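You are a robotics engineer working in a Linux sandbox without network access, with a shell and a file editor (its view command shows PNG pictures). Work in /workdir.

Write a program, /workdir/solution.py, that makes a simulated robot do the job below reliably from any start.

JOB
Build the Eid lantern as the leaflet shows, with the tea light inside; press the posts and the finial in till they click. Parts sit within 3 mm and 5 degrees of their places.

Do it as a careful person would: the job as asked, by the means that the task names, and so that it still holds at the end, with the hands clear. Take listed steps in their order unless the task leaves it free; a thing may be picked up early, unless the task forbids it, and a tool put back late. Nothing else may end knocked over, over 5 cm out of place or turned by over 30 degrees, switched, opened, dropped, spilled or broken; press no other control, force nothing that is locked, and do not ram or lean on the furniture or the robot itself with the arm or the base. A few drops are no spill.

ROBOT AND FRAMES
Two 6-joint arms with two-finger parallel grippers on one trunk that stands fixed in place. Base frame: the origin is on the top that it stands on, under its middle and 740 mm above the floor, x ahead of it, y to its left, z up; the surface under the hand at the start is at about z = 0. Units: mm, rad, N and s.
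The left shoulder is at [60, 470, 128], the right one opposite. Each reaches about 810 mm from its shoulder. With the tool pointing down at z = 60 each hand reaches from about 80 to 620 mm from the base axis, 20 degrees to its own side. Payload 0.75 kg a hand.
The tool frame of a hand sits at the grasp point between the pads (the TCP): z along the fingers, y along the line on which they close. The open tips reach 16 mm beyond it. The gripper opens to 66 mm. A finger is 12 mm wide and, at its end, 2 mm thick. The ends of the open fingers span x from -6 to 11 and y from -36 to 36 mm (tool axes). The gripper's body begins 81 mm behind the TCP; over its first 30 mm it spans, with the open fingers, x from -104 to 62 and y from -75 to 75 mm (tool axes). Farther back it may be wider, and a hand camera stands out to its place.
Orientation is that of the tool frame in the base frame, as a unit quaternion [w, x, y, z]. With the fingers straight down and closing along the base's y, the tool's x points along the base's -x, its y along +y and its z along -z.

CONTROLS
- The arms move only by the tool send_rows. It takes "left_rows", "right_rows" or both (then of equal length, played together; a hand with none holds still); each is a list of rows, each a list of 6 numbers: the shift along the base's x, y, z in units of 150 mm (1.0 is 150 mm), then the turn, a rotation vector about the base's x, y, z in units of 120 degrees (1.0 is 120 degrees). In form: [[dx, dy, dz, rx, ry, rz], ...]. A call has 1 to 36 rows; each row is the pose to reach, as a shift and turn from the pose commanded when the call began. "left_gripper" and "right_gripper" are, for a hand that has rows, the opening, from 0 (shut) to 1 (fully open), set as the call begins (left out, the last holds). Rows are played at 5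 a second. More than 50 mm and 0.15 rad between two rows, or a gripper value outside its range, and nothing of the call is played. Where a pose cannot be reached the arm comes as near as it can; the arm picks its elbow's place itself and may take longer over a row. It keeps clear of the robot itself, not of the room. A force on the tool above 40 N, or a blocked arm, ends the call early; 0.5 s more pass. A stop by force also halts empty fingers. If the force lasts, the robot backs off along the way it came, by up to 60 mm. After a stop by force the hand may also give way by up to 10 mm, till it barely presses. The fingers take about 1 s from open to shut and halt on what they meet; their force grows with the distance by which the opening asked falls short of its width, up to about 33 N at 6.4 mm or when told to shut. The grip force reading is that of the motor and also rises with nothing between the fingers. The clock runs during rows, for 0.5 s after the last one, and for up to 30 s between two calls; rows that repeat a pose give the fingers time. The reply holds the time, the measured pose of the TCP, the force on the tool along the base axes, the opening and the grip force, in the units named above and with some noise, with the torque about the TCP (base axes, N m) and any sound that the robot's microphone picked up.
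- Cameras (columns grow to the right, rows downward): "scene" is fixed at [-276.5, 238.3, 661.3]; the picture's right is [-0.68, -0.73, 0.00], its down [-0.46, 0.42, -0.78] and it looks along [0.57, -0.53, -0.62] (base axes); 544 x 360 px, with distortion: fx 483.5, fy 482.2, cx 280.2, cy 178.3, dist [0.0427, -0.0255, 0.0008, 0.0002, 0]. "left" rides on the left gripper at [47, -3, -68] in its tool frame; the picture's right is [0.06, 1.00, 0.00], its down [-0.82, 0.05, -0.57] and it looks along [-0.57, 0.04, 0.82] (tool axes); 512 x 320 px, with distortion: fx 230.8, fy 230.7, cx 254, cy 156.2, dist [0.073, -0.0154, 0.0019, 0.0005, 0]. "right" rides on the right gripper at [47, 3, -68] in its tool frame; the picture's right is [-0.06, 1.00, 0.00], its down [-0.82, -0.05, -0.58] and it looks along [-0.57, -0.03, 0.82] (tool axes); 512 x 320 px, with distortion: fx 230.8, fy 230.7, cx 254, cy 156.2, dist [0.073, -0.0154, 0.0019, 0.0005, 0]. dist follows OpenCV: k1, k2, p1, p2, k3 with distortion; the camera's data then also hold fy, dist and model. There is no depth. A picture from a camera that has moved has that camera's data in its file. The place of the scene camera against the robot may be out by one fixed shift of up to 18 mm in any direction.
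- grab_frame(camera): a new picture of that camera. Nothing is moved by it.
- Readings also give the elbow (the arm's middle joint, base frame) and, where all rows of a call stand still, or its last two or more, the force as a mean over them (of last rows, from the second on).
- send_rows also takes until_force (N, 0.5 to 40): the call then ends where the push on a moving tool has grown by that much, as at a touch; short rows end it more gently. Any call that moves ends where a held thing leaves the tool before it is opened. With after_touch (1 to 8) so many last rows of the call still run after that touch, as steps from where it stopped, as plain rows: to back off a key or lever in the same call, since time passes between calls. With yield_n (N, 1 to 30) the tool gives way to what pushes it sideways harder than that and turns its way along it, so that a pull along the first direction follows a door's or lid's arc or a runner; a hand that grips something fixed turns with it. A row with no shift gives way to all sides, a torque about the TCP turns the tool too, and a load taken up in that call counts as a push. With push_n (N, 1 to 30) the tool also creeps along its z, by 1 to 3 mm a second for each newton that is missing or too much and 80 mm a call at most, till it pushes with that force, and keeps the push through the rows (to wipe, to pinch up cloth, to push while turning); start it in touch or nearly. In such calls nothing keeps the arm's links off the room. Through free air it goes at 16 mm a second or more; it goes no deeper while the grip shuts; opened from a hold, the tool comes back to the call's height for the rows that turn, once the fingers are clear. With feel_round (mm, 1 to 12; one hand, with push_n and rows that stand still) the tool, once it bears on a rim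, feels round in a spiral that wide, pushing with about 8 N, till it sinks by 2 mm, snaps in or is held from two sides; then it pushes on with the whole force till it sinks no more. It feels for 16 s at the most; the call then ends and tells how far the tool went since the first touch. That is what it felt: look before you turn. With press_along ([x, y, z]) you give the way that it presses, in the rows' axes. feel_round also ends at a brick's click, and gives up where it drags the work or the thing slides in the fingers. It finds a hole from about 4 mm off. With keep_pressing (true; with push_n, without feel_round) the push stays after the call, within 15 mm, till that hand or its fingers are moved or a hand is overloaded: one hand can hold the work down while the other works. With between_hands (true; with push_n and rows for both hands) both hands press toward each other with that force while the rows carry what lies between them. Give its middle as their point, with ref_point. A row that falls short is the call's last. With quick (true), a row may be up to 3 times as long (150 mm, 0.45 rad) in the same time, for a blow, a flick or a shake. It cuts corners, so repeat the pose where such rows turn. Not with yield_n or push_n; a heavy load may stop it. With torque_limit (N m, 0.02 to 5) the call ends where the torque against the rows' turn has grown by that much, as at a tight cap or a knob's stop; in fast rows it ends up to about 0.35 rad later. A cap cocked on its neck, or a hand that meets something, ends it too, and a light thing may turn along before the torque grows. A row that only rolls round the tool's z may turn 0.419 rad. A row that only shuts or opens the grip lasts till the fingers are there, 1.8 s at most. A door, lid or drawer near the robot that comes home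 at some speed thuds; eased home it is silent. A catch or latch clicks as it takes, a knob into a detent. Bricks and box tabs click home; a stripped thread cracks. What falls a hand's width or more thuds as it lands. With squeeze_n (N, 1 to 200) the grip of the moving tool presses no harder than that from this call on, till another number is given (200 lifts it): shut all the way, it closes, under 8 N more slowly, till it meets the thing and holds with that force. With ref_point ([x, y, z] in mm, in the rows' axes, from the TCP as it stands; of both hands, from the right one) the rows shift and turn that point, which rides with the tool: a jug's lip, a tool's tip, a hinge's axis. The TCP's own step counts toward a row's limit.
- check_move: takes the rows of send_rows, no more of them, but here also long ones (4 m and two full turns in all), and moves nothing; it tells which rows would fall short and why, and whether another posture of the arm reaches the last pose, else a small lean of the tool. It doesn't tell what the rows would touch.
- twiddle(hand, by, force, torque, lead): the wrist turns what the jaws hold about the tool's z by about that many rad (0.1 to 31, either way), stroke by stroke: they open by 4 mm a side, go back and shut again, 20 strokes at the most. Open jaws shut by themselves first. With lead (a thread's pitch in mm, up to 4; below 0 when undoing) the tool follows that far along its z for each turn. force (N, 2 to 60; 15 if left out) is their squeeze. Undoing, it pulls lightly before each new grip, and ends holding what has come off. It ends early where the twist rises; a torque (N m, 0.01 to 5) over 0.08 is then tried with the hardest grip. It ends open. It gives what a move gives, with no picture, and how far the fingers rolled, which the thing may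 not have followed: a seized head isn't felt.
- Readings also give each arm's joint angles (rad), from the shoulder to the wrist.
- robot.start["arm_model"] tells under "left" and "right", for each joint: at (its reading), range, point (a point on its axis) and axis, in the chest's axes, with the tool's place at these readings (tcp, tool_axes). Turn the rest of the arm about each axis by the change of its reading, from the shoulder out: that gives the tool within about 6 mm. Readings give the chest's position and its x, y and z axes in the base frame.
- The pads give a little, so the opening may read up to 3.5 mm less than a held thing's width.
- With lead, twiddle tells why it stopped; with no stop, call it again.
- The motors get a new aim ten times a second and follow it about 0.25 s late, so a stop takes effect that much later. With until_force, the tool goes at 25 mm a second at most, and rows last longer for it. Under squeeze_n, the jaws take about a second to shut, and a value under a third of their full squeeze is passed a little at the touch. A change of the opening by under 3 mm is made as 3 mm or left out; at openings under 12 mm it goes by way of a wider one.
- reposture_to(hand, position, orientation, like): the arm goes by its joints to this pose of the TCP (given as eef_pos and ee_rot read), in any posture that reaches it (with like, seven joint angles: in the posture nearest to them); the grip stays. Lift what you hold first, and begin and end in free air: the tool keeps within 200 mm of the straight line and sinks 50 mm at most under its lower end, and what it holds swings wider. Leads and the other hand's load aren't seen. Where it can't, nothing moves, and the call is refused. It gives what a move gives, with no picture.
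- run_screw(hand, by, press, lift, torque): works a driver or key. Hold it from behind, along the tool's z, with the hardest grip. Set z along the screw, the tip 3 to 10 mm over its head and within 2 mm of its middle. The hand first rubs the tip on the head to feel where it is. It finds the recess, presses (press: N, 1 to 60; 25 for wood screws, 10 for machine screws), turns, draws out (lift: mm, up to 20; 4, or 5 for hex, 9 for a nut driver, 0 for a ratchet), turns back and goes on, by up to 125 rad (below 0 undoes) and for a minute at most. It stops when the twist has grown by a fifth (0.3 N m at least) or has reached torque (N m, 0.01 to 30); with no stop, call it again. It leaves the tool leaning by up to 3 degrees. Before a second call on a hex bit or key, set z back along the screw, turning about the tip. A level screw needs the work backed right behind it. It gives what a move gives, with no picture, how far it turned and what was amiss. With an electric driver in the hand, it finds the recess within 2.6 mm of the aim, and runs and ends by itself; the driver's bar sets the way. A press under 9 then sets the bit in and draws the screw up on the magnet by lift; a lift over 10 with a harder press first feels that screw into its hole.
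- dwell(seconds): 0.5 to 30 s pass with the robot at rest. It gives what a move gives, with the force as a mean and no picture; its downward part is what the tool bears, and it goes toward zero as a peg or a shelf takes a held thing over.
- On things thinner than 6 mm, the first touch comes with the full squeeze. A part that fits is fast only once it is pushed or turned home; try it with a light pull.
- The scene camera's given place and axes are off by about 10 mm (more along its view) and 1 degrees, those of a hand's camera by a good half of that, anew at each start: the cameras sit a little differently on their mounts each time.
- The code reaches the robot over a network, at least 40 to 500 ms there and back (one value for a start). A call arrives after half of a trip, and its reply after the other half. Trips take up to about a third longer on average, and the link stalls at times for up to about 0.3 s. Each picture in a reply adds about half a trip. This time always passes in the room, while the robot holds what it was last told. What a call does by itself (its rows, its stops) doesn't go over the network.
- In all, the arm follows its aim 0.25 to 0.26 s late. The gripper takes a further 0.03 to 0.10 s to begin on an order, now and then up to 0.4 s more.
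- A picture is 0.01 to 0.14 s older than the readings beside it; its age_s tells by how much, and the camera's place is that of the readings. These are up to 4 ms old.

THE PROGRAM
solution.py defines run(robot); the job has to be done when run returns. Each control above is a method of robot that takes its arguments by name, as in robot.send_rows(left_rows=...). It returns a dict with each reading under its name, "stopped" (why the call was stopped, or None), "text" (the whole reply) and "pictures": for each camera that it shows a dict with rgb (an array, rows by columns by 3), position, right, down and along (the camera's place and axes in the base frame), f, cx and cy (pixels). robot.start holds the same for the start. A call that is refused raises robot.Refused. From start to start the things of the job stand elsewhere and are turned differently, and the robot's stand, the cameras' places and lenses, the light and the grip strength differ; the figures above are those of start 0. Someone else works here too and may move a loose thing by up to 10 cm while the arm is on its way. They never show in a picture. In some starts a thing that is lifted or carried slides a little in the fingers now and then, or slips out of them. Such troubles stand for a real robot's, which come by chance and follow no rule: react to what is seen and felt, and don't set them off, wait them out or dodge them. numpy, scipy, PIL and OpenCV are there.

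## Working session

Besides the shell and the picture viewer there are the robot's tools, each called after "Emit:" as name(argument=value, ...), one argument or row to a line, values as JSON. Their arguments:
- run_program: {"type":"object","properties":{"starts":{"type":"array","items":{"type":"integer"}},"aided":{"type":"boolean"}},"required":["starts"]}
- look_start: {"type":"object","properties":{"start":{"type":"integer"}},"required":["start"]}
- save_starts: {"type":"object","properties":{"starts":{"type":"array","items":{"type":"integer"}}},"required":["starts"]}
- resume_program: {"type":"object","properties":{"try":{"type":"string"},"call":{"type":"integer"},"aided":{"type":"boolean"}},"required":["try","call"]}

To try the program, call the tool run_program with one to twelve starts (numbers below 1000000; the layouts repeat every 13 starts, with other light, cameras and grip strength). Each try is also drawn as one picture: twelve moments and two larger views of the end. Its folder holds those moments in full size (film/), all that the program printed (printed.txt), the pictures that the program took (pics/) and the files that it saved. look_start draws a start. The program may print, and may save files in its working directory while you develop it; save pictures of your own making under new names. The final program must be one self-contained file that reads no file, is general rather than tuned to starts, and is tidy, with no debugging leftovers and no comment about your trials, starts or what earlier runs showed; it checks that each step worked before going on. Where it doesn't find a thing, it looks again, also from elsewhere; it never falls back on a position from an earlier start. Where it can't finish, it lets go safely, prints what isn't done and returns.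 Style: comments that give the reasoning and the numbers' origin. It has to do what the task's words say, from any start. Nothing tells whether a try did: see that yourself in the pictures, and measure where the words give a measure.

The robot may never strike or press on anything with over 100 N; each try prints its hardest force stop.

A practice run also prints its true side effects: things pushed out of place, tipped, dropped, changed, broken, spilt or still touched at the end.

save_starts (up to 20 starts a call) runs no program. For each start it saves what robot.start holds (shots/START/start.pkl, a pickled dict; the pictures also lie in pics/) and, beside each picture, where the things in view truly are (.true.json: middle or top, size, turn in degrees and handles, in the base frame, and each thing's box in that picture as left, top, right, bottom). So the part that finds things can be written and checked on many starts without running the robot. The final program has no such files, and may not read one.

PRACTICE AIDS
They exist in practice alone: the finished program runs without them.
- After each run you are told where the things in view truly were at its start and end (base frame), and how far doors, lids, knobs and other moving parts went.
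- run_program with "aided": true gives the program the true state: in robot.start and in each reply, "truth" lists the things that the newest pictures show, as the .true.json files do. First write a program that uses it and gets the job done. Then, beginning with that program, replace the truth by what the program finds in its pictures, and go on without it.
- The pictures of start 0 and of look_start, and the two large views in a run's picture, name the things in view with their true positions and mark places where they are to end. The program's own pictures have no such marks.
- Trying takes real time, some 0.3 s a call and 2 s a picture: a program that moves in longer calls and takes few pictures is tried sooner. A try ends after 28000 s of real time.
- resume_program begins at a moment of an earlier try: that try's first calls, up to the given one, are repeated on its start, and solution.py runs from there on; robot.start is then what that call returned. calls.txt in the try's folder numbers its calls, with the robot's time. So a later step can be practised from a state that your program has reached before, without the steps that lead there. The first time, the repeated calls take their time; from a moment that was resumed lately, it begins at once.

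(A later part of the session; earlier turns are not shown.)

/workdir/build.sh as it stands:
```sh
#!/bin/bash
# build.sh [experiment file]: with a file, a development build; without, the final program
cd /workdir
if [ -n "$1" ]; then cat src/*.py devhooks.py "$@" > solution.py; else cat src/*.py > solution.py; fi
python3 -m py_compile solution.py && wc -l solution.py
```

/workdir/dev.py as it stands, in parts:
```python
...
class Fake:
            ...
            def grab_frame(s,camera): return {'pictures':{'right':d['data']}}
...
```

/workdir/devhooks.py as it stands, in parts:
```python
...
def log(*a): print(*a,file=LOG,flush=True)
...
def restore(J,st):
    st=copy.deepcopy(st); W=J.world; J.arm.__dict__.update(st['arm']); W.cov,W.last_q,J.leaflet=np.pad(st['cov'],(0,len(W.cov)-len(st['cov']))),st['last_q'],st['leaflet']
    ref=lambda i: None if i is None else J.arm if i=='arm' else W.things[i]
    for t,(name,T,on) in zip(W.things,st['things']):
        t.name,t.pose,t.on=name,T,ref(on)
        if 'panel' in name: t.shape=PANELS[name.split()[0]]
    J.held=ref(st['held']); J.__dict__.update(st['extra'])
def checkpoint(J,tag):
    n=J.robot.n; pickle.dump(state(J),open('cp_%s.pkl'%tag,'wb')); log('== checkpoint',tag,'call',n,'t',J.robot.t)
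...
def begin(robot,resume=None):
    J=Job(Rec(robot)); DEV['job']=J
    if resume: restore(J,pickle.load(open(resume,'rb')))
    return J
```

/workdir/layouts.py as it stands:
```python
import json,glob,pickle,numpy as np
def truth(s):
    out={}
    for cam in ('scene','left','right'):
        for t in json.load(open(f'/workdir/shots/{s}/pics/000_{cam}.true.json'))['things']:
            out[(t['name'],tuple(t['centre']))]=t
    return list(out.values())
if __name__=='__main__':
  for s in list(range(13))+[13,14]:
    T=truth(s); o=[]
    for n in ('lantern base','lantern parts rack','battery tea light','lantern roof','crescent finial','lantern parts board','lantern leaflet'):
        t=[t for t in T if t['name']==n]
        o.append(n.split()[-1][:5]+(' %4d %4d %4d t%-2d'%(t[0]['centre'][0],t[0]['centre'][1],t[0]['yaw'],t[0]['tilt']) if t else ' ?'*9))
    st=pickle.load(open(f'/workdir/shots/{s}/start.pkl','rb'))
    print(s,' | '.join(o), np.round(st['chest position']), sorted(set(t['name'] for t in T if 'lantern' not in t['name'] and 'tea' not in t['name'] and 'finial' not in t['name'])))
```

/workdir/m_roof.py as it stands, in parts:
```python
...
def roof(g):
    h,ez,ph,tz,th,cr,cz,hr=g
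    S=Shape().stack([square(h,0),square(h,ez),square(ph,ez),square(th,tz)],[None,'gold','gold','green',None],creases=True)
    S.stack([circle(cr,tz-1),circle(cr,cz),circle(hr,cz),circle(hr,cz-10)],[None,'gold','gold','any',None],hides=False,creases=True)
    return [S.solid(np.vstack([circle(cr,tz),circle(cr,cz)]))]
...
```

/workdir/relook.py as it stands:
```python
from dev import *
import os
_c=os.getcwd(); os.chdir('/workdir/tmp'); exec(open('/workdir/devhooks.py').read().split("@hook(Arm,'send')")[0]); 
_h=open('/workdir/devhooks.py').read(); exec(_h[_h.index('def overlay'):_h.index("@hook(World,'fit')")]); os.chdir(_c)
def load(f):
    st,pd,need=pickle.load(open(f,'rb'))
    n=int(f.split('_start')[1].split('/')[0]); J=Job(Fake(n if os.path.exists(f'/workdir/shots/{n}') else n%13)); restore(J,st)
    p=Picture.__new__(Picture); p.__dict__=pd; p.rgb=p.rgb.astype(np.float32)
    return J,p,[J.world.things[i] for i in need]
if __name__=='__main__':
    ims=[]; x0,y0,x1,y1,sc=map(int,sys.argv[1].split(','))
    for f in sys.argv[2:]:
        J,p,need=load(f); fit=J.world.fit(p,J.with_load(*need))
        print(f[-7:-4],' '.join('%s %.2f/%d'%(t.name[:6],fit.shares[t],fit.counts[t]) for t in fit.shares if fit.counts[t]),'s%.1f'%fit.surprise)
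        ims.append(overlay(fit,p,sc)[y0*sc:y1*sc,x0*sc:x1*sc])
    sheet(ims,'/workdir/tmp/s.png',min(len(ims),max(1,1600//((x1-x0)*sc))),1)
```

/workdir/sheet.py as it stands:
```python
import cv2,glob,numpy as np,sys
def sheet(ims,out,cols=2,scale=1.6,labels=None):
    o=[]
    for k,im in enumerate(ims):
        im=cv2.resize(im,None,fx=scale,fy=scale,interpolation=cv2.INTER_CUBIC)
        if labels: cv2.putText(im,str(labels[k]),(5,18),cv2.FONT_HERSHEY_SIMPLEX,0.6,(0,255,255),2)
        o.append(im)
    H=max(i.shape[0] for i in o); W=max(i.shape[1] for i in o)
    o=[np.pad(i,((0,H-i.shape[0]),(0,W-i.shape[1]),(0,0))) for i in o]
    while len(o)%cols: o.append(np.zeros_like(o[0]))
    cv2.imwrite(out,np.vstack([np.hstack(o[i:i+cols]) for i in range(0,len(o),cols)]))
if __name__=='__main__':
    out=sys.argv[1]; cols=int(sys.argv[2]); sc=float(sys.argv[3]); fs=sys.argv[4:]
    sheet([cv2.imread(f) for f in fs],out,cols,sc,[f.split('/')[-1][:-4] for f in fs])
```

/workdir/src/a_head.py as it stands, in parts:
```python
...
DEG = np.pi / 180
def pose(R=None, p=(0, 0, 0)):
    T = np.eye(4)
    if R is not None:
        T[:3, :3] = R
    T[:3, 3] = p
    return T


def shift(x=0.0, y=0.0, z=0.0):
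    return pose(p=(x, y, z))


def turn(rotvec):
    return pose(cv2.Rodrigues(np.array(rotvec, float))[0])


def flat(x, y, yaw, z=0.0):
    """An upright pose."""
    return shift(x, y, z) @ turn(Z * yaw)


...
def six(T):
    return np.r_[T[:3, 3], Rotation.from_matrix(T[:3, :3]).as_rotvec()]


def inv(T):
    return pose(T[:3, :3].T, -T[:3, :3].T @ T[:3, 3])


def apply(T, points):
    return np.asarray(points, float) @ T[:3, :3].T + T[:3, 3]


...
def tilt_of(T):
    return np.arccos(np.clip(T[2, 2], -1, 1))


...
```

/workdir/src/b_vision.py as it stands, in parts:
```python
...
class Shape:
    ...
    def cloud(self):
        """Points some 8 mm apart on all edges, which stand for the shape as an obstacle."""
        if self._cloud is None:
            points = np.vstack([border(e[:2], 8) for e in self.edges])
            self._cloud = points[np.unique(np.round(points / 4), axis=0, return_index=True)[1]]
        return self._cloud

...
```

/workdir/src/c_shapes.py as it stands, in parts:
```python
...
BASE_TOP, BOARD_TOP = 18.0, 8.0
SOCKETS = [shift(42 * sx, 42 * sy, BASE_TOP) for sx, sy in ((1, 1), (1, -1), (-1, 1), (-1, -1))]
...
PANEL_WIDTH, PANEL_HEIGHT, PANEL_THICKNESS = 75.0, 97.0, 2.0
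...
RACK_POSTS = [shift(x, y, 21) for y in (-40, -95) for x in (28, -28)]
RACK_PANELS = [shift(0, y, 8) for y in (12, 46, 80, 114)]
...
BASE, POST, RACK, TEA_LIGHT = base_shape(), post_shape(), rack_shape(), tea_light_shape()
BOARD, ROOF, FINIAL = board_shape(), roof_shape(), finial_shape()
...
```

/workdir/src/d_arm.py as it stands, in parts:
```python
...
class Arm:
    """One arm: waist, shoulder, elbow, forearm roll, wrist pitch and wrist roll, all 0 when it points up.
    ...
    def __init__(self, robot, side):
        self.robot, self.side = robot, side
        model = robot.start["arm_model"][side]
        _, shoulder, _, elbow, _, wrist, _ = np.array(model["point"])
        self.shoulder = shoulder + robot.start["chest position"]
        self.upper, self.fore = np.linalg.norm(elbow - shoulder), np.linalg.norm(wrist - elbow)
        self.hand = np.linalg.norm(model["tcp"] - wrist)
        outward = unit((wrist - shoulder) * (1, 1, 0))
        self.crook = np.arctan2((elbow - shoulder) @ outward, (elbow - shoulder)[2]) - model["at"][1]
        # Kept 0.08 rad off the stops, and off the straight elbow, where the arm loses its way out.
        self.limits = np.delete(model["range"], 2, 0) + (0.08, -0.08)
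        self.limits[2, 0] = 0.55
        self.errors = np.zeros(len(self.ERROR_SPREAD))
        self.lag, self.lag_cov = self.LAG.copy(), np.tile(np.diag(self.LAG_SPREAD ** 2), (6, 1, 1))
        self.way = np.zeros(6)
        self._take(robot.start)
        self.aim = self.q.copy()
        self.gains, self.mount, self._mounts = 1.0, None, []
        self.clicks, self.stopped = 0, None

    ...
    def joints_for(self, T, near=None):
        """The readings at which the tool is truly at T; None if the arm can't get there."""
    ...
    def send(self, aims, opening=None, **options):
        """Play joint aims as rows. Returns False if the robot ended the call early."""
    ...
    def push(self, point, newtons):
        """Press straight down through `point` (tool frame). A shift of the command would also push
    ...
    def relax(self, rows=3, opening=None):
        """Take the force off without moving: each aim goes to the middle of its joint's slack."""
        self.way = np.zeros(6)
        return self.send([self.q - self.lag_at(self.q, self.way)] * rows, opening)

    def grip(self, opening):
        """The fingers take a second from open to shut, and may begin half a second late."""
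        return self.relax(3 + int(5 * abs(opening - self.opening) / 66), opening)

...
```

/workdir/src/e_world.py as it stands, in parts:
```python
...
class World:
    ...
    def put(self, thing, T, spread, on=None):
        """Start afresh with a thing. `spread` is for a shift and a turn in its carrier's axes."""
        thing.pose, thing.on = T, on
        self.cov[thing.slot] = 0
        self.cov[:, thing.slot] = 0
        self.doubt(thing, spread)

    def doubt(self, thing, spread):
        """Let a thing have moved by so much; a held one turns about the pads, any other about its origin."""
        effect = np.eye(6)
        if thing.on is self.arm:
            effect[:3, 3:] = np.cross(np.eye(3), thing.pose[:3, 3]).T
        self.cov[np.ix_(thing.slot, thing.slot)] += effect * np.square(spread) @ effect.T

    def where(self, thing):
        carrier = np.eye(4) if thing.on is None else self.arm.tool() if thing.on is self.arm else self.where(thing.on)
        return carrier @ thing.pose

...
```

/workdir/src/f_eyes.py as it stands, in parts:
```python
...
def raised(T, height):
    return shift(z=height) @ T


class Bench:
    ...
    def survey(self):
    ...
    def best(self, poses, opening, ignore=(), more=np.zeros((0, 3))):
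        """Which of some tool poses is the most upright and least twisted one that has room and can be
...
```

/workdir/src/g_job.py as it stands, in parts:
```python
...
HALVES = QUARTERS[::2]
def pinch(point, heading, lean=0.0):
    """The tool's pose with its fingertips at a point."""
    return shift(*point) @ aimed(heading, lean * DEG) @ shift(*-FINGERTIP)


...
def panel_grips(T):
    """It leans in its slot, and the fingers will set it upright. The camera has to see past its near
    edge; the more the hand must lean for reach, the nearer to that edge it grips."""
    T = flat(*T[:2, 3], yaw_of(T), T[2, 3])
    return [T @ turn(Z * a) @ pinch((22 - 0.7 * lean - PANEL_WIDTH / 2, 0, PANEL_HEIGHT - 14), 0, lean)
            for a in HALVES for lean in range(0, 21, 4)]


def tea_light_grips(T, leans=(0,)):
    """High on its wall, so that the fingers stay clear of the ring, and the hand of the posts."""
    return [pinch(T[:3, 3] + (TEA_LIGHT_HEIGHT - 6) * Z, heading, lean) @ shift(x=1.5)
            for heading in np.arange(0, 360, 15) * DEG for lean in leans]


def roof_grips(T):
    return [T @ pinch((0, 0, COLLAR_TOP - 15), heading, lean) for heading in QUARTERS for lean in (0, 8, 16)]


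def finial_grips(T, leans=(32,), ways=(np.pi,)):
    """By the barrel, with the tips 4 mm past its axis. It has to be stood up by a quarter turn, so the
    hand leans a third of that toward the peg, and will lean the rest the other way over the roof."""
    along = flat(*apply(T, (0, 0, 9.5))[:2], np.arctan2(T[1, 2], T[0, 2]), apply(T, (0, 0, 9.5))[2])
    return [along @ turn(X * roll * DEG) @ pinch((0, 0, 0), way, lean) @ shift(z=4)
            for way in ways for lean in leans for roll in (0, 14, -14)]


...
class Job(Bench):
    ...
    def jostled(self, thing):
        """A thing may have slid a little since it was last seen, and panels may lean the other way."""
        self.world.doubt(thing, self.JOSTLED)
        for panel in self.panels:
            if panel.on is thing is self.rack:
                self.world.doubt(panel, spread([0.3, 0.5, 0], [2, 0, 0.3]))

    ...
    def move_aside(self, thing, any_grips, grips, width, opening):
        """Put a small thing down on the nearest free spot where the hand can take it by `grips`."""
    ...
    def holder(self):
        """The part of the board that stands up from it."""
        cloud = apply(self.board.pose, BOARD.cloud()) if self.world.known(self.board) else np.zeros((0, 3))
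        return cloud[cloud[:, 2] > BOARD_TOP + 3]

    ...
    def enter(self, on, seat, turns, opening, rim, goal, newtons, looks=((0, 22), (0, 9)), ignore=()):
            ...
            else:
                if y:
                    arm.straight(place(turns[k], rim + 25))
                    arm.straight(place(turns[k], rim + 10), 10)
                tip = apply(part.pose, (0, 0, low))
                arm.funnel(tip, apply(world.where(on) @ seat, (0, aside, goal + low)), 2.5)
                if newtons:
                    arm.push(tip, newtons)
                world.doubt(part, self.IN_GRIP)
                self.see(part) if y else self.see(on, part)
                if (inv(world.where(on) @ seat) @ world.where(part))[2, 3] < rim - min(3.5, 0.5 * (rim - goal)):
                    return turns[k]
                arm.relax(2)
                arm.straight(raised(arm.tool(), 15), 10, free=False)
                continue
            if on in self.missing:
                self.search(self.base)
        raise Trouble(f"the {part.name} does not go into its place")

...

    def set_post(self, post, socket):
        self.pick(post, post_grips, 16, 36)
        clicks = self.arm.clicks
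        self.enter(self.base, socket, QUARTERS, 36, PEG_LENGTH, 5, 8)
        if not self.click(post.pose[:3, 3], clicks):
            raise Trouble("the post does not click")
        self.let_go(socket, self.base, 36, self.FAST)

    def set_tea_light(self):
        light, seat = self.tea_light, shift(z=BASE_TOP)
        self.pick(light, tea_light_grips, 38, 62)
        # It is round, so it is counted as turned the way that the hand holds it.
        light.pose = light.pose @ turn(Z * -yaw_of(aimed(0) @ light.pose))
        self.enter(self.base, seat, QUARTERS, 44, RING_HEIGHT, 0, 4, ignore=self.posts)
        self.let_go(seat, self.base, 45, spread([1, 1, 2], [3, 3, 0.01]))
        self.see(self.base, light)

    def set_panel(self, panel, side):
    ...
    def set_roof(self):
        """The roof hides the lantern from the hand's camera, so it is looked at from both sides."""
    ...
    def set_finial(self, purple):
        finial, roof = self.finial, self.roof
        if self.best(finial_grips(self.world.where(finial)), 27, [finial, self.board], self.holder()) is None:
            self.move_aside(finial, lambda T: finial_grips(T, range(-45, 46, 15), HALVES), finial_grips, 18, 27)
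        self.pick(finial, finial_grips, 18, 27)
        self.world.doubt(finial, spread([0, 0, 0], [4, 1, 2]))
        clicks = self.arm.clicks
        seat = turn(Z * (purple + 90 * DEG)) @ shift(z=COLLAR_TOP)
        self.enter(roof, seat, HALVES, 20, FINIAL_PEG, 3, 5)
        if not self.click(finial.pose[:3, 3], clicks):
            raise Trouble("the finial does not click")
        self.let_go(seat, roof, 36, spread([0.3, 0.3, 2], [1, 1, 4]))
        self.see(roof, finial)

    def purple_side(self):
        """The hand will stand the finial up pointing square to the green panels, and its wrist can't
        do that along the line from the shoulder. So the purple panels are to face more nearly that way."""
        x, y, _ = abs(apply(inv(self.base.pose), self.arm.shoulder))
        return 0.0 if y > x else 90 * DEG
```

```bash
cd /workdir && python3 - <<'EOF'
p='/workdir/src/g_job.py'; s=open(p).read()
s=s.replace("def finial_grips(T, leans=(32,), ways=(np.pi,)):","def finial_grips(T, leans=(32,), ways=(np.pi,), rolls=(0, 14, -14)):")
s=s.replace("for roll in (0, 14, -14)]","for roll in rolls]")
s=s.replace('''        if self.best(finial_grips(self.world.where(finial)), 27, [finial, self.board], self.holder()) is None:
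            self.move_aside(finial, lambda T: finial_grips(T, range(-45, 46, 15), HALVES), finial_grips, 18, 27)
''','''        self.free_finial()
''')
s=s.replace('''        light, seat = self.tea_light, shift(z=BASE_TOP)
''','''        light, seat = self.tea_light, shift(z=BASE_TOP)
        self.free_tea_light()
''')
s=s.replace('''    def set_post(self, post, socket):''','''    def to_come(self, parts):
        """The lantern's parts as obstacles, in places that they have yet to take."""
        return np.vstack([self.holder()] + [apply(self.base.pose @ seat, shape.cloud()) for shape, seat in parts])

    def free_tea_light(self):
        light, posts = self.tea_light, self.to_come([(POST, socket) for socket in SOCKETS])
        if self.best(tea_light_grips(light.pose), 62, [light, self.board] + self.posts, posts) is None:
            self.move_aside(light, lambda T: tea_light_grips(T, (0, 12, -12, 24, -24)), tea_light_grips, 38, 62)

    def free_finial(self):
        finial = self.finial
        lantern = self.to_come([(POST, socket) for socket in SOCKETS] + [(ROOF, self.ROOF_SEAT)])
        gone = [finial, self.board, self.tea_light, self.roof] + self.posts + self.panels
        if self.best(finial_grips(finial.pose), 27, gone, lantern) is None:
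            self.move_aside(finial, lambda T: finial_grips(T, range(-30, 31, 15), HALVES, range(-28, 29, 14)),
                            finial_grips, 18, 27)

    def set_post(self, post, socket):''')
open(p,'w').write(s)
EOF
cat > x_all.py <<'EOF'
def run(robot):
    J=begin(robot); K=[1,1,1,57.3,57.3,57.3]
    try:
        J.survey(); checkpoint(J,'survey')
        J.free_tea_light(); J.free_finial(); checkpoint(J,'free')
        for post,socket in zip(J.posts,SOCKETS): J.set_post(post,socket)
        checkpoint(J,'posts')
        J.set_tea_light(); log('  seated',six(J.tea_light.pose)*K); checkpoint(J,'tea')
        purple=J.purple_side()
        order=sorted(J.panels,key=lambda p:p.name!='purple panel')
        for p,side in zip(order,(0,180,90,270)):
            J.set_panel(p,purple+side*DEG); log('  seated',six(inv(turn(Z*(purple+side*DEG))@shift(y=42,z=BASE_TOP))@p.pose)*K)
        checkpoint(J,'panels')
        J.set_roof(); log('  seated',six(inv(J.ROOF_SEAT)@J.roof.pose)*K); checkpoint(J,'roof')
        J.set_finial(purple); log('  seated',six(J.finial.pose)*K)
    except Exception as e:
        log(traceback.format_exc()); print('FAILED',repr(e))
EOF
./build.sh x_all.py; cat > t8.py <<'EOF'
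from dev import *
from layouts import truth
for s in range(13):
    T=truth(s); J=Job(Fake(s)); W=J.world
    def g(n): return [t for t in T if n in t['name']]
    b=g('base')[0]; W.put(J.base,flat(*b['centre'][:2],b['yaw']*DEG),J.ON_TABLE)
    b=g('board')[0]; W.put(J.board,flat(*b['centre'][:2],b['yaw']*DEG),J.ON_TABLE)
    if g('rack'):
        b=g('rack')[0]; W.put(J.rack,flat(*b['centre'][:2],b['yaw']*DEG),J.ON_TABLE)
        for post, U in zip(J.posts+J.panels, RACK_POSTS+RACK_PANELS): W.put(post,U,J.ON_TABLE,J.rack)
    b=g('tea')[0]; W.put(J.tea_light,flat(*b['centre'][:2],0,b['centre'][2]-18),J.ON_TABLE)
    b=g('roof')[0]; W.put(J.roof,flat(*b['centre'][:2],b['yaw']*DEG,b['centre'][2]-31),J.ON_TABLE)
    b=g('finial')[0]; W.put(J.finial,flat(*b['centre'][:2],(b['yaw']-90)*DEG,b['centre'][2]-9)@FINIAL.rest@shift(z=-13),J.ON_TABLE)
    b=g('leaflet')[0]['centre']; J.leaflet=np.array([(b[0]-48+0.364*z,b[1]+y,z) for z in range(0,280,20) for y in range(-240,241,20)])
    o=[]
    def aside(thing,anyg,gr,w,op):
        G=anyg(thing.pose); k=J.best(G,op,[thing,J.board],J.holder())
        o.append('%s aside: %s'%(thing.name,None if k is None else 'tilt %.0f'%(180-tilt_of(G[k])/DEG)))
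    J.move_aside=aside; J.free_tea_light(); J.free_finial()
    G=finial_grips(J.finial.pose); k=J.best(G,27,[J.finial,J.board,J.roof,J.tea_light],J.holder())
    print(s,o,'finial grip',k,'roof',J.best(roof_grips(J.roof.pose),50,[J.roof,J.board]))
EOF
python3 t8.py
```

```text
1605 solution.py
0 ['finial aside: tilt 0'] finial grip 0 roof 6
1 ['tea light aside: tilt 0'] finial grip 0 roof 0
2 [] finial grip 2 roof 0
3 ['finial aside: tilt 0'] finial grip 2 roof 6
4 ['finial aside: tilt 33'] finial grip None roof 3
5 [] finial grip 0 roof 3
6 ['finial aside: tilt 0'] finial grip 0 roof 3
7 ['finial aside: tilt 0'] finial grip 0 roof 9
8 ['tea light aside: tilt 0', 'finial aside: tilt 0'] finial grip None roof 0
9 [] finial grip 0 roof 6
10 [] finial grip 0 roof 0
11 ['tea light aside: tilt 0'] finial grip 0 roof 3
12 ['finial aside: tilt 0'] finial grip 0 roof 3
```

Emit:
run_program(
  starts=[0,2],
  aided=true,
)

```text
start 0: the program ran to its end; ended at 554 s after 347 calls; force stops 0; side effects: none; picture: runs/023_start0/film.png
truly, at the start (base frame, mm): lantern base middle [360.0, -145.0, 11.0], turned -20.0 degrees; green lantern panel middle [330.0, 8.0, 57.0], turned -94.0 degrees; purple lantern panel middle [296.0, 11.0, 57.0], turned -94.0 degrees; purple lantern panel middle [228.0, 16.0, 57.0], turned -94.0 degrees; green lantern panel middle [262.0, 14.0, 57.0], turned -94.0 degrees; battery tea light middle [132.0, -168.0, 18.0], turned -154.0 degrees; lantern roof middle [304.0, -445.0, 37.0], turned -145.0 degrees; lantern post middle [125.0, 53.0, 65.0], turned -94.0 degrees; lantern post middle [121.0, -3.0, 65.0], turned -94.0 degrees; lantern post middle [180.0, 48.0, 65.0], turned -94.0 degrees; lantern post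 middle [176.0, -8.0, 65.0], turned -94.0 degrees; crescent finial middle [378.0, -266.0, 9.0], turned 87.0 degrees; lantern parts rack middle [218.0, 17.0, 11.0], turned -94.0 degrees; green t-shirt middle [254.0, 258.0, 23.0], its own corners (two of the hem, then the upper outer ends) [[165.0, 238.0, 2.0], [235.0, 179.0, 15.0], [309.0, 170.0, 11.0], [219.0, 359.0, 1.0]], the middle of its top edge [361.0, 225.0, 14.0], 24% lying open; lantern parts board middle [282.0, -347.0, 10.0], turned -95.0 degrees; lantern leaflet middle [569.0, -170.0, 133.0], turned -90.0 degrees
truly, at the end (base frame, mm): lantern base middle [351.0, -152.0, 11.0], turned -25.0 degrees; green lantern panel middle [314.0, -134.0, 67.0], turned -115.0 degrees; purple lantern panel middle [369.0, -115.0, 67.0], turned 155.0 degrees; purple lantern panel middle [333.0, -191.0, 67.0], turned 155.0 degrees; green lantern panel middle [389.0, -170.0, 67.0], turned -116.0 degrees; lantern roof middle [352.0, -153.0, 142.0], turned -115.0 degrees; lantern post middle [295.0, -172.0, 62.0], turned -116.0 degrees; lantern post middle [331.0, -96.0, 62.0], turned -116.0 degrees; crescent finial middle [352.0, -153.0, 187.0], turned 64.0 degrees; lantern leaflet middle [569.0, -170.0, 133.0], turned -90.0 degrees; green t-shirt middle [254.0, 258.0, 23.0], its own corners (two of the hem, then the upper outer ends) [[165.0, 238.0, 2.0], [235.0, 179.0, 15.0], [309.0, 170.0, 11.0], [219.0, 359.0, 1.0]], the middle of its top edge [361.0, 225.0, 14.0], 24% lying open; lantern parts rack middle [216.0, 17.0, 11.0], turned -95.0 degrees; lantern parts board middle [282.0, -347.0, 10.0], turned -95.0 degrees

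start 2: the program ran to its end; ended at 322 s after 232 calls; force stops 0; side effects: none; picture: runs/023_start2/film.png
truly, at the start (base frame, mm): lantern base middle [330.0, -213.0, 11.0], turned 171.0 degrees; green lantern panel middle [420.0, 38.0, 57.0], turned -67.0 degrees; purple lantern panel middle [389.0, 25.0, 57.0], turned -67.0 degrees; purple lantern panel middle [326.0, -2.0, 57.0], turned -67.0 degrees; green lantern panel middle [357.0, 11.0, 57.0], turned -67.0 degrees; battery tea light middle [229.0, -354.0, 26.0], turned -151.0 degrees; lantern roof middle [423.0, -448.0, 39.0], turned 1.0 degrees; lantern post middle [218.0, -18.0, 65.0], turned -67.0 degrees; lantern post middle [240.0, -69.0, 65.0], turned -67.0 degrees; lantern post middle [269.0, 4.0, 65.0], turned -67.0 degrees; lantern post middle [290.0, -48.0, 65.0], turned -67.0 degrees; crescent finial middle [151.0, -272.0, 9.0], turned 148.0 degrees; green t-shirt middle [304.0, 208.0, 23.0], its own corners (two of the hem, then the upper outer ends) [[215.0, 188.0, 2.0], [285.0, 129.0, 15.0], [359.0, 120.0, 11.0], [269.0, 309.0, 1.0]], the middle of its top edge [411.0, 175.0, 14.0], 24% lying open; lantern parts board middle [321.0, -439.0, 10.0], turned -98.0 degrees; lantern leaflet middle [619.0, -220.0, 133.0], turned -90.0 degrees; lantern parts rack middle [316.0, -6.0, 11.0], turned -67.0 degrees
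truly, at the end (base frame, mm): lantern base middle [326.0, -219.0, 11.0], turned 170.0 degrees; green lantern panel middle [423.0, 39.0, 57.0], turned -67.0 degrees; purple lantern panel middle [333.0, -178.0, 67.0], turned 170.0 degrees; purple lantern panel middle [319.0, -261.0, 67.0], turned 170.0 degrees; green lantern panel middle [367.0, -227.0, 67.0], turned -99.0 degrees; battery tea light middle [326.0, -220.0, 36.0], turned -72.0 degrees; lantern roof middle [423.0, -448.0, 39.0], turned 1.0 degrees; lantern post middle [360.0, -268.0, 62.0], turned -100.0 degrees; lantern post middle [277.0, -254.0, 62.0], turned -11.0 degrees; lantern post middle [374.0, -185.0, 62.0], turned -10.0 degrees; lantern post middle [292.0, -171.0, 62.0], turned -10.0 degrees; crescent finial middle [151.0, -272.0, 9.0], turned 148.0 degrees; lantern parts board middle [321.0, -439.0, 10.0], turned -98.0 degrees; lantern leaflet middle [619.0, -220.0, 133.0], turned -90.0 degrees; lantern parts rack middle [317.0, -7.0, 11.0], turned -67.0 degrees; green t-shirt middle [304.0, 208.0, 23.0], its own corners (two of the hem, then the upper outer ends) [[215.0, 188.0, 2.0], [285.0, 129.0, 15.0], [359.0, 120.0, 11.0], [269.0, 309.0, 1.0]], the middle of its top edge [411.0, 175.0, 14.0], 24% lying open
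FAILED Trouble('the hand finds no way to the green panel')
```

View /workdir/runs/023_start0/film.png

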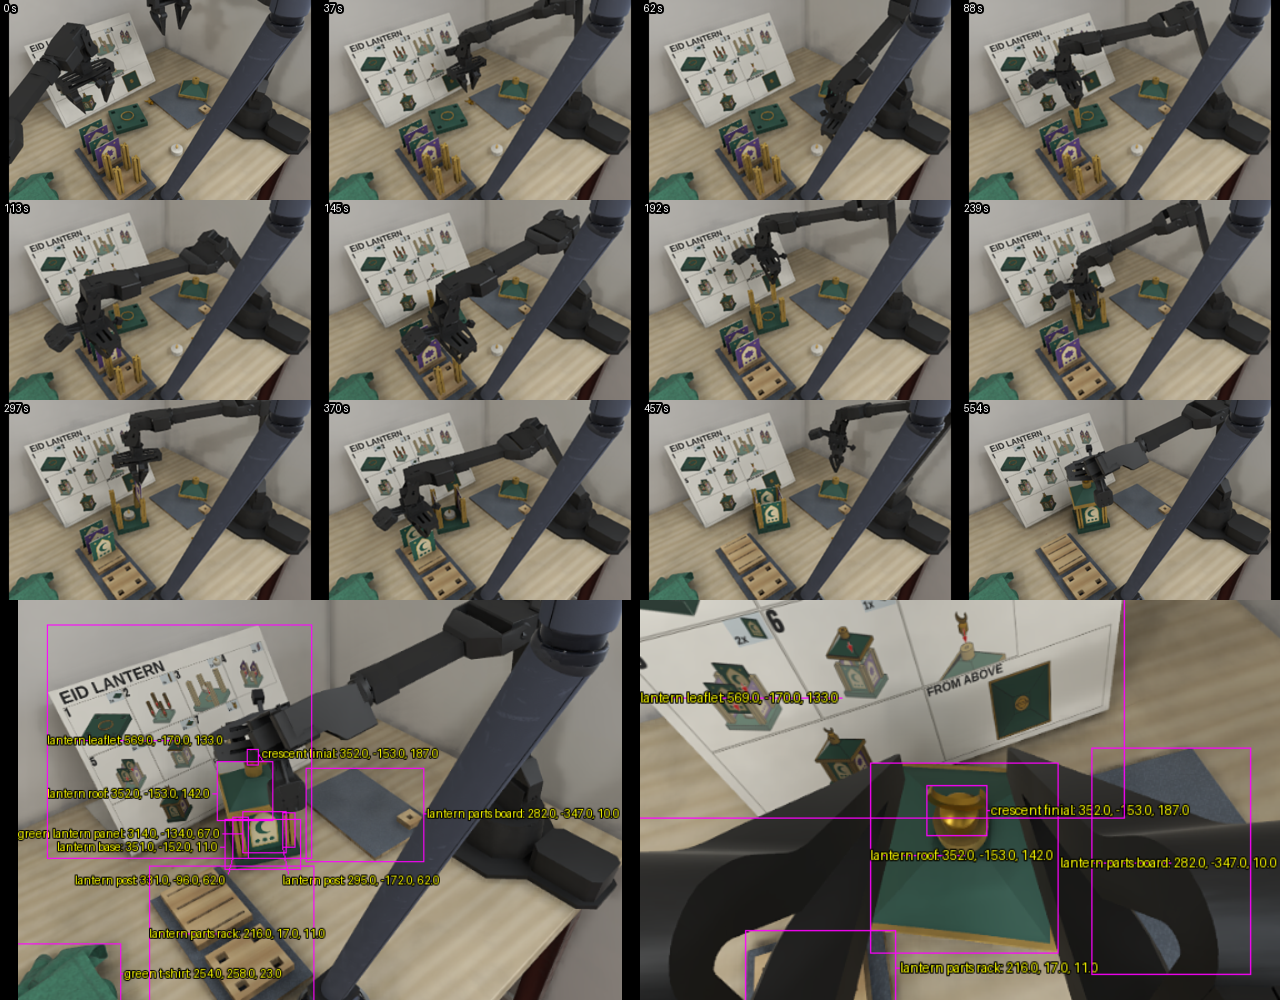

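```bash
cd /workdir; sed -n '/checkpoint roof/,$p' runs/023_start0/log.txt | cut -c1-200 | sed 's/post [0-9.\/]* //g'; grep -h "seated\|checkpoint\|MISSING" runs/023_start0/log.txt runs/023_start2/log.txt | cut -c1-200
```

```text
== checkpoint roof call 310 t 497.3
311  502.5 travel   tool [ 110.1 -243.2   78.6] F [ 0.2  2.2 -0.4] o27.0  
312   look finial 0.85/65 s1.7   -> tool [ 109.8 -242.9   78.6]
313  505.1 straight tool [ 112.1 -240.4   31.5] F [0.2 0.5 1.3] o27.0  
314   look finial 0.74/118 s3.9   -> tool [ 112.6 -240.4   31.2]
315  506.9 straight tool [ 111.3 -241.4   16. ] F [-0.2  0.7  0.8] o27.0  
316  508.7 relax    tool [ 110.9 -241.1   15.3] F [ 0.2 -0.6  0.1] o16.3  
317  510.7 straight held [-179.41  163.27   26.71] [85.59 32.28 27.3 ] F [ 0.7 -0.2 -2.6] o16.3  
318  518.1 travel   held [ -0.72   0.29 203.85] [ 0.77  0.22 -0.37] F [-0.7 -1.7 -0.4] o16.3  
319   look roof 0.88/155 finial 0.70/110 s1.9  grip [ 0.53 -0.1  -1.18 -2.    0.25  1.13] -> held [ -1.28  -0.28 205.7 ] [ 0.39  0.29 -2.52]
320  520.6 straight held [ -0.44   0.01 190.96] [ 0.52 -0.06 -0.48] F [ 1.3  3.5 -0.6] o16.3  
321   look roof 0.89/182 finial 0.66/109 s2.6  grip [ 0.18 -0.   -0.34 -0.45  0.09  0.2 ] -> held [ -0.57  -0.45 191.19] [ 0.31  0.09 -0.97]
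322  522.5 inch     held [ -0.27  -0.1  190.04] [ 0.32 -0.25 -0.93] F [ 0.1  1.9 -0.1] o16.3  
323  523.7 inch     held [ -0.41  -0.07 188.85] [ 0.33 -0.35 -0.89] F [0.2 2.3 0.6] o16.3  
324  524.9 inch     held [ -0.01  -0.57 188.06] [ 0.44 -0.76 -0.94] F [0.7 0.9 0. ] o16.3  
325  526.1 inch     held [ -0.3   -0.94 186.68] [ 0.47 -0.91 -1.  ] F [-0.6  1.   0.1] o16.3  
326  527.7 push     held [ -0.64   0.09 181.29] [ 0.92 -0.46 -0.92] F [-0.6 -0.4  5.5] o16.3  
327   look roof 0.91/202 finial 0.61/112 s2.0  grip [ 0.92  0.03 -1.35 -0.75  0.41  0.3 ] -> held [ -1.14   0.34 182.99] [ 0.45 -0.33 -1.68]
328  529.9 relax    held [ -0.86   0.68 182.75] [ 0.46 -0.33 -1.62] F [-0.5 -0.3  0.9] o16.3  
329  531.3 straight held [ -1.17   1.54 195.61] [ 0.86 -0.14 -2.05] F [ 1.   0.2 -2. ] o16.3  
330  532.5 travel   held [  0.39   0.64 203.18] [ 0.24  0.09 -0.27] F [ 0.   2.9 -0.1] o16.3  
331   look roof 0.88/164 finial 0.74/111 s0.9  grip [ 0.01  0.01  0.08 -0.29  0.24  0.16] -> held [  0.26  -0.09 203.16] [ 0.    0.14 -0.48]
332  534.9 straight held [  1.1    0.12 189.26] [0.26 0.28 0.09] F [0.1 0.7 1. ] o16.3  
333   look roof 0.91/186 finial 0.71/111 s2.4  grip [ 0.04  0.01 -0.07 -0.11  0.06  0.07] -> held [  1.1    0.05 188.88] [ 0.04  0.36 -0.13]
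334  536.8 inch     held [  0.59   0.52 185.91] [ 0.02  0.47 -0.15] F [-0.1  0.6  0.8] o16.3  
335  538.0 inch     held [  0.24   0.01 184.23] [ 0.05  0.31 -0.22] F [-0.5  0.7  1.4] o16.3  
336  539.2 inch     held [  0.02  -0.53 182.55] [ 0.08  0.37 -0.12] F [-0.8 -0.3  0.4] o16.3  
337  540.4 inch     held [  0.37  -0.37 179.11] [ 0.03  0.47 -0.2 ] F [0.  1.  0.9] o16.3  
338  541.6 inch     held [  0.17  -0.5  176.65] [ 0.07  0.27 -0.12] F [-0.4  0.1  1.6] o16.3  
339  542.9 inch     held [  0.18  -0.66 174.96] [ 0.11  0.49 -0.24] F [-0.2 -0.7  0.9] o16.3  
340  544.5 push     held [  0.33  -0.58 173.98] [ 0.12  0.44 -0.35] F [-0.6 -1.   8.8] o16.3  
341   look roof 0.88/226 finial 0.71/112 s6.8  grip [ 0.04  0.07 -0.22 -0.09 -0.32  0.06] -> held [  0.24   0.14 174.44] [ 0.14  0.45 -0.55]
342  547.1 push     held [  0.8    0.63 174.1 ] [ 0.12  0.39 -0.  ] F [-3.5 -2.  20.2] o16.3  
343  548.7 push     held [  1.4    0.63 173.81] [0.14 0.29 0.3 ] F [-4.6 -3.9 26.9] o16.3  heard: snap
344  549.9 relax    tool [ 337.9 -141.1  182.9] F [0.1 1.1 2.4] o16.3  heard: pop
345  551.5 relax    tool [ 336.9 -141.1  182.3] F [ 0.1 -0.4 -0.4] o36.4  
346  553.6 straight tool [ 336.  -141.3  226.2] F [ 1.   0.9 -1.7] o36.4  
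347   look roof 0.93/256 s0.5 MISSING ['finial']  -> tool [ 336.2 -141.6  226.3]
  seated [  0.     0.    62.     0.     0.   180.01]
== checkpoint survey call 12 t 18.2
== checkpoint free call 30 t 64.1
123   look post 0.79/175 post 0.93/174 s6.0 MISSING ['base'] grip [-1.12 -0.03 -0.39  0.04 -0.92 -0.02] -> held [-45.01 -39.2   20.4 ] [-0.61  0.57 -0.64]
== checkpoint posts call 127 t 213.6
  seated [ 0.02  0.24 17.63 -0.58 -0.17 -0.  ]
== checkpoint tea call 160 t 260.1
  seated [ 0.    0.19  3.4  -0.14 -0.   -0.05]
  seated [-0.   -0.13  3.87  0.09  0.   -0.03]
  seated [ 0.    0.02  0.28 -0.01  0.01 -0.25]
  seated [ 0.   -0.21  1.53  0.11  0.01  0.12]
== checkpoint panels call 283 t 451.8
  seated [ 0.3  -0.19 -0.67  0.14  0.09 -0.23]
== checkpoint roof call 310 t 497.3
347   look roof 0.93/256 s0.5 MISSING ['finial']  -> tool [ 336.2 -141.6  226.3]
  seated [  0.     0.    62.     0.     0.   180.01]
== checkpoint survey call 12 t 14.3
== checkpoint free call 12 t 14.3
== checkpoint posts call 111 t 156.5
  seated [-0.35 -0.16 17.49 -0.01  0.34  0.  ]
== checkpoint tea call 134 t 187.5
  seated [-0.    0.22  1.1  -0.17 -0.    0.07]
  seated [ 0.   -0.02  1.83  0.01  0.    0.09]
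  seated [-0.    0.14  0.93 -0.06 -0.03  0.38]
    J.set_panel(p,purple+side*DEG); log('  seated',six(inv(turn(Z*(purple+side*DEG))@shift(y=42,z=BASE_TOP))@p.pose)*K)
```

```bash
cd /workdir && cat > t8.py <<'EOF'
from dev import *
from layouts import truth
R=Arm(Fake(0),'right'); print(R.upper,R.fore,R.hand,R.crook)
for s in range(13):
    T=truth(s); b=[t for t in T if 'rack' in t['name']]
    if not b: continue
    P=flat(*b[0]['centre'][:2],b[0]['yaw']*DEG)@RACK_PANELS[3]
    o=[]
    for lim in (0.55,0.45,0.35):
        R.limits[2,0]=lim
        for up in (0,22):
            ok=[lean for lean in range(0,60,2) for a in HALVES if R.joints_for(raised(P@turn(Z*a)@pinch((max(22-0.7*lean,8)-37.5,0,83),0,lean),up)) is not None]
            o.append(min(ok) if ok else None)
    print(s,np.linalg.norm((P[:3,3]-R.shoulder)[:2]).round(),o)
EOF
python3 t8.py; python3 - <<'EOF'
import os; os.chdir('/workdir')
from relook import *
J=Job(Fake(2)); restore(J,pickle.load(open('runs/023_start2/cp_tea.pkl','rb')))
print(J.arm.errors[:10]/DEG, J.world.where(J.panels[3])[:3,3])
P=J.world.where(J.panels[3]); R=J.arm
for lim in (0.55,0.45,0.35):
    R.limits[2,0]=lim
    print([min([lean for lean in range(0,60,2) for a in HALVES if R.joints_for(raised(P@turn(Z*a)@pinch((max(22-0.7*lean,8)-37.5,0,83),0,lean),up)) is not None]+[99]) for up in (0,22)])
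EOF
```

```text
305.90516504302445 299.9802160143232 199.73404817406572 0.1959909383054761
0 551.0 [0, 0, 0, 0, 0, 0]
1 608.0 [10, 12, 8, 10, 8, 10]
2 624.0 [24, 28, 20, 24, 20, 22]
3 587.0 [6, 8, 4, 6, 2, 4]
4 584.0 [2, 4, 2, 4, 0, 2]
5 566.0 [0, 0, 0, 0, 0, 0]
6 598.0 [6, 8, 4, 6, 4, 6]
7 554.0 [0, 0, 0, 0, 0, 0]
8 526.0 [0, 0, 0, 0, 0, 0]
10 550.0 [0, 0, 0, 0, 0, 0]
11 545.0 [0, 0, 0, 0, 0, 0]
[ 0.03  0.42 -0.38 -1.36 -0.94  3.05 -0.17  0.05 -0.54 -0.16] [429.69  34.6    7.96]
[30, 34]
[26, 30]
[24, 28]
```

```bash
cd /workdir && grep -n "" runs/023_start0/calls.txt | sed -n '339,347p' && python3 - <<'EOF'
p='/workdir/src/g_job.py'; s=open(p).read()
s=s.replace("pinch((22 - 0.7 * lean - PANEL_WIDTH / 2, 0, PANEL_HEIGHT - 14), 0, lean)\n            for a in HALVES for lean in range(0, 21, 4)]",
"pinch((max(22 - 0.7 * lean, 8) - PANEL_WIDTH / 2, 0, PANEL_HEIGHT - 14), 0, lean)\n            for a in HALVES for lean in range(0, 45, 4)]")
s=s.replace('''                world.doubt(part, self.IN_GRIP)
''','''                world.doubt(part, self.IN_GRIP)
                self.jostled(self.base)
''')
open(p,'w').write(s)
p='/workdir/src/d_arm.py'; s=open(p).read()
s=s.replace("self.limits[2, 0] = 0.55","self.limits[2, 0] = 0.5")
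open(p,'w').write(s)
p='/workdir/devhooks.py'; s=open(p).read()
s=s.replace("    if resume: restore(J,pickle.load(open(resume,'rb')))","    if resume:\n        st=pickle.load(open(resume,'rb')); restore(J,st[0] if isinstance(st,tuple) else st)")
open(p,'w').write(s)
EOF
cat > x_pop.py <<'EOF'
def run(robot):
    J=begin(robot,'/workdir/runs/023_start0/look_341.pkl'); arm=J.arm
    pt=J.finial.pose[:3,3]
    def tr():
        J.robot.grab_frame(camera='scene'); log('   truth',[(t['name'][-6:],t['centre'],t['tilt'],t['yaw']) for t in J.robot.truth if 'finial' in t['name'] or 'roof' in t['name']], 'torque',J.robot.last.get('right_wrist_torque'))
    tr()
    for n in (12,16,20,24,28,32):
        arm.push(pt,n); log(n,J.robot.last['right_wrist_torque'],arm.q)
        if 'snap' in J.robot.last['text']: break
    tr()
    arm.send([arm.aim]*5); tr()
    for m in range(n-5,-1,-5):
        arm.push(pt,max(m,0.1)); log(m,J.robot.last['right_wrist_torque'],arm.q)
    tr(); arm.relax(2); arm.grip(36); tr()
EOF
./build.sh x_pop.py
```

```text
339:339 542.9 s send_rows
340:340 544.5 s send_rows
341:341 544.8 s grab_frame
342:342 547.1 s send_rows
343:343 548.7 s send_rows
344:344 549.9 s send_rows
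345:345 551.5 s send_rows
346:346 553.6 s send_rows
347:347 553.9 s grab_frame
1604 solution.py
```

Emit:
resume_program(
  try="023_start0",
  call=341,
  aided=true,
)

```text
start 0: the program ran to its end; ended at 563 s after 15 calls; force stops 0; side effects: none; picture: runs/024_start0/film.png
truly, at the start (base frame, mm): lantern base middle [360.0, -145.0, 11.0], turned -20.0 degrees; green lantern panel middle [330.0, 8.0, 57.0], turned -94.0 degrees; purple lantern panel middle [296.0, 11.0, 57.0], turned -94.0 degrees; purple lantern panel middle [228.0, 16.0, 57.0], turned -94.0 degrees; green lantern panel middle [262.0, 14.0, 57.0], turned -94.0 degrees; battery tea light middle [132.0, -168.0, 18.0], turned -154.0 degrees; lantern roof middle [304.0, -445.0, 37.0], turned -145.0 degrees; lantern post middle [125.0, 53.0, 65.0], turned -94.0 degrees; lantern post middle [121.0, -3.0, 65.0], turned -94.0 degrees; lantern post middle [180.0, 48.0, 65.0], turned -94.0 degrees; lantern post middle [176.0, -8.0, 65.0], turned -94.0 degrees; crescent finial middle [378.0, -266.0, 9.0], turned 87.0 degrees; lantern parts rack middle [218.0, 17.0, 11.0], turned -94.0 degrees; green t-shirt middle [254.0, 258.0, 23.0], its own corners (two of the hem, then the upper outer ends) [[165.0, 238.0, 2.0], [235.0, 179.0, 15.0], [309.0, 170.0, 11.0], [219.0, 359.0, 1.0]], the middle of its top edge [361.0, 225.0, 14.0], 24% lying open; lantern parts board middle [282.0, -347.0, 10.0], turned -95.0 degrees; lantern leaflet middle [569.0, -170.0, 133.0], turned -90.0 degrees
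truly, at the end (base frame, mm): lantern base middle [352.0, -152.0, 11.0], turned -25.0 degrees; green lantern panel middle [315.0, -133.0, 67.0], turned -115.0 degrees; purple lantern panel middle [370.0, -114.0, 67.0], turned 155.0 degrees; purple lantern panel middle [334.0, -190.0, 67.0], turned 155.0 degrees; green lantern panel middle [390.0, -170.0, 67.0], turned -116.0 degrees; lantern roof middle [353.0, -152.0, 142.0], turned -115.0 degrees; lantern post middle [296.0, -172.0, 62.0], turned -116.0 degrees; lantern post middle [332.0, -96.0, 62.0], turned -115.0 degrees; crescent finial middle [353.0, -152.0, 186.0], turned 63.0 degrees; lantern leaflet middle [569.0, -170.0, 133.0], turned -90.0 degrees; lantern parts rack middle [216.0, 17.0, 11.0], turned -95.0 degrees; lantern parts board middle [282.0, -347.0, 10.0], turned -95.0 degrees; green t-shirt middle [254.0, 258.0, 23.0], its own corners (two of the hem, then the upper outer ends) [[165.0, 238.0, 2.0], [235.0, 179.0, 15.0], [309.0, 170.0, 11.0], [219.0, 359.0, 1.0]], the middle of its top edge [361.0, 225.0, 14.0], 24% lying open
```

```bash
cd /workdir; cat runs/024_start0/log.txt | cut -c1-220
```

```text
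   truth [('n roof', [352.0, -153.0, 142.0], 0, -116.0), ('finial', [352.0, -153.0, 186.0], 2, 62.0)] torque None
  2  547.1 push     held [  1.05  -0.99 173.79] [0.15 0.29 0.1 ] F [-3.2 -1.8 17.3] o16.3  
12 [-0.12, -0.18, -0.11] [ 1.28  0.21  1.77 -1.1   1.35 -1.22]
  3  548.7 push     held [  1.45  -0.82 173.78] [0.22 0.26 0.27] F [-4.1 -2.6 22.1] o16.3  
16 [-0.11, -0.18, -0.19] [ 1.28  0.21  1.77 -1.1   1.35 -1.22]
  4  550.3 push     held [  1.76  -0.94 173.59] [0.21 0.26 0.52] F [-4.9 -3.2 26.8] o16.3  heard: snap
20 [-0.22, -0.25, -0.26] [ 1.28  0.21  1.78 -1.1   1.34 -1.22]
   truth [('n roof', [353.0, -152.0, 142.0], 0, -115.0), ('finial', [353.0, -152.0, 186.0], 2, 63.0)] torque None
  6  552.6 run      held [  2.11  -1.05 173.61] [0.04 0.27 0.61] F [-3.8 -3.1 27. ] o16.3  
   truth [('n roof', [353.0, -152.0, 142.0], 0, -115.0), ('finial', [353.0, -152.0, 186.0], 2, 63.0)] torque None
  8  554.7 push     held [  2.1   -1.28 173.42] [0.04 0.27 0.61] F [-3.2 -2.8 21. ] o16.3  
15 [-0.1, -0.19, -0.2] [ 1.28  0.21  1.78 -1.11  1.34 -1.22]
  9  556.3 push     held [  2.22  -1.29 173.53] [-0.04  0.19  0.76] F [-2.9 -2.  15.6] o16.3  
10 [-0.17, -0.11, -0.16] [ 1.28  0.21  1.78 -1.11  1.34 -1.22]
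 10  557.9 push     held [  2.46  -1.42 173.54] [-0.17  0.26  0.72] F [-3.  -2.5 11.3] o16.3  
5 [-0.08, -0.05, 0.01] [ 1.28  0.21  1.78 -1.11  1.34 -1.22]
 11  559.5 push     held [  2.46  -1.44 173.55] [-0.24  0.3   0.8 ] F [-2.1 -2.1  6.2] o16.3  
0 [-0.01, -0.1, -0.05] [ 1.28  0.21  1.78 -1.11  1.34 -1.22]
   truth [('n roof', [353.0, -152.0, 142.0], 0, -115.0), ('finial', [354.0, -152.0, 186.0], 1, 63.0)] torque None
 13  561.2 relax    held [  2.45  -1.43 173.65] [-0.22  0.25  0.7 ] F [-0.9 -0.9  1.2] o16.3  
 14  562.8 relax    held [  2.67  -0.81 173.22] [0.07 0.17 0.66] F [-0.4 -0.6 -0.4] o36.4  
   truth [('n roof', [353.0, -152.0, 142.0], 0, -115.0), ('finial', [353.0, -152.0, 186.0], 0, 63.0)] torque None
```

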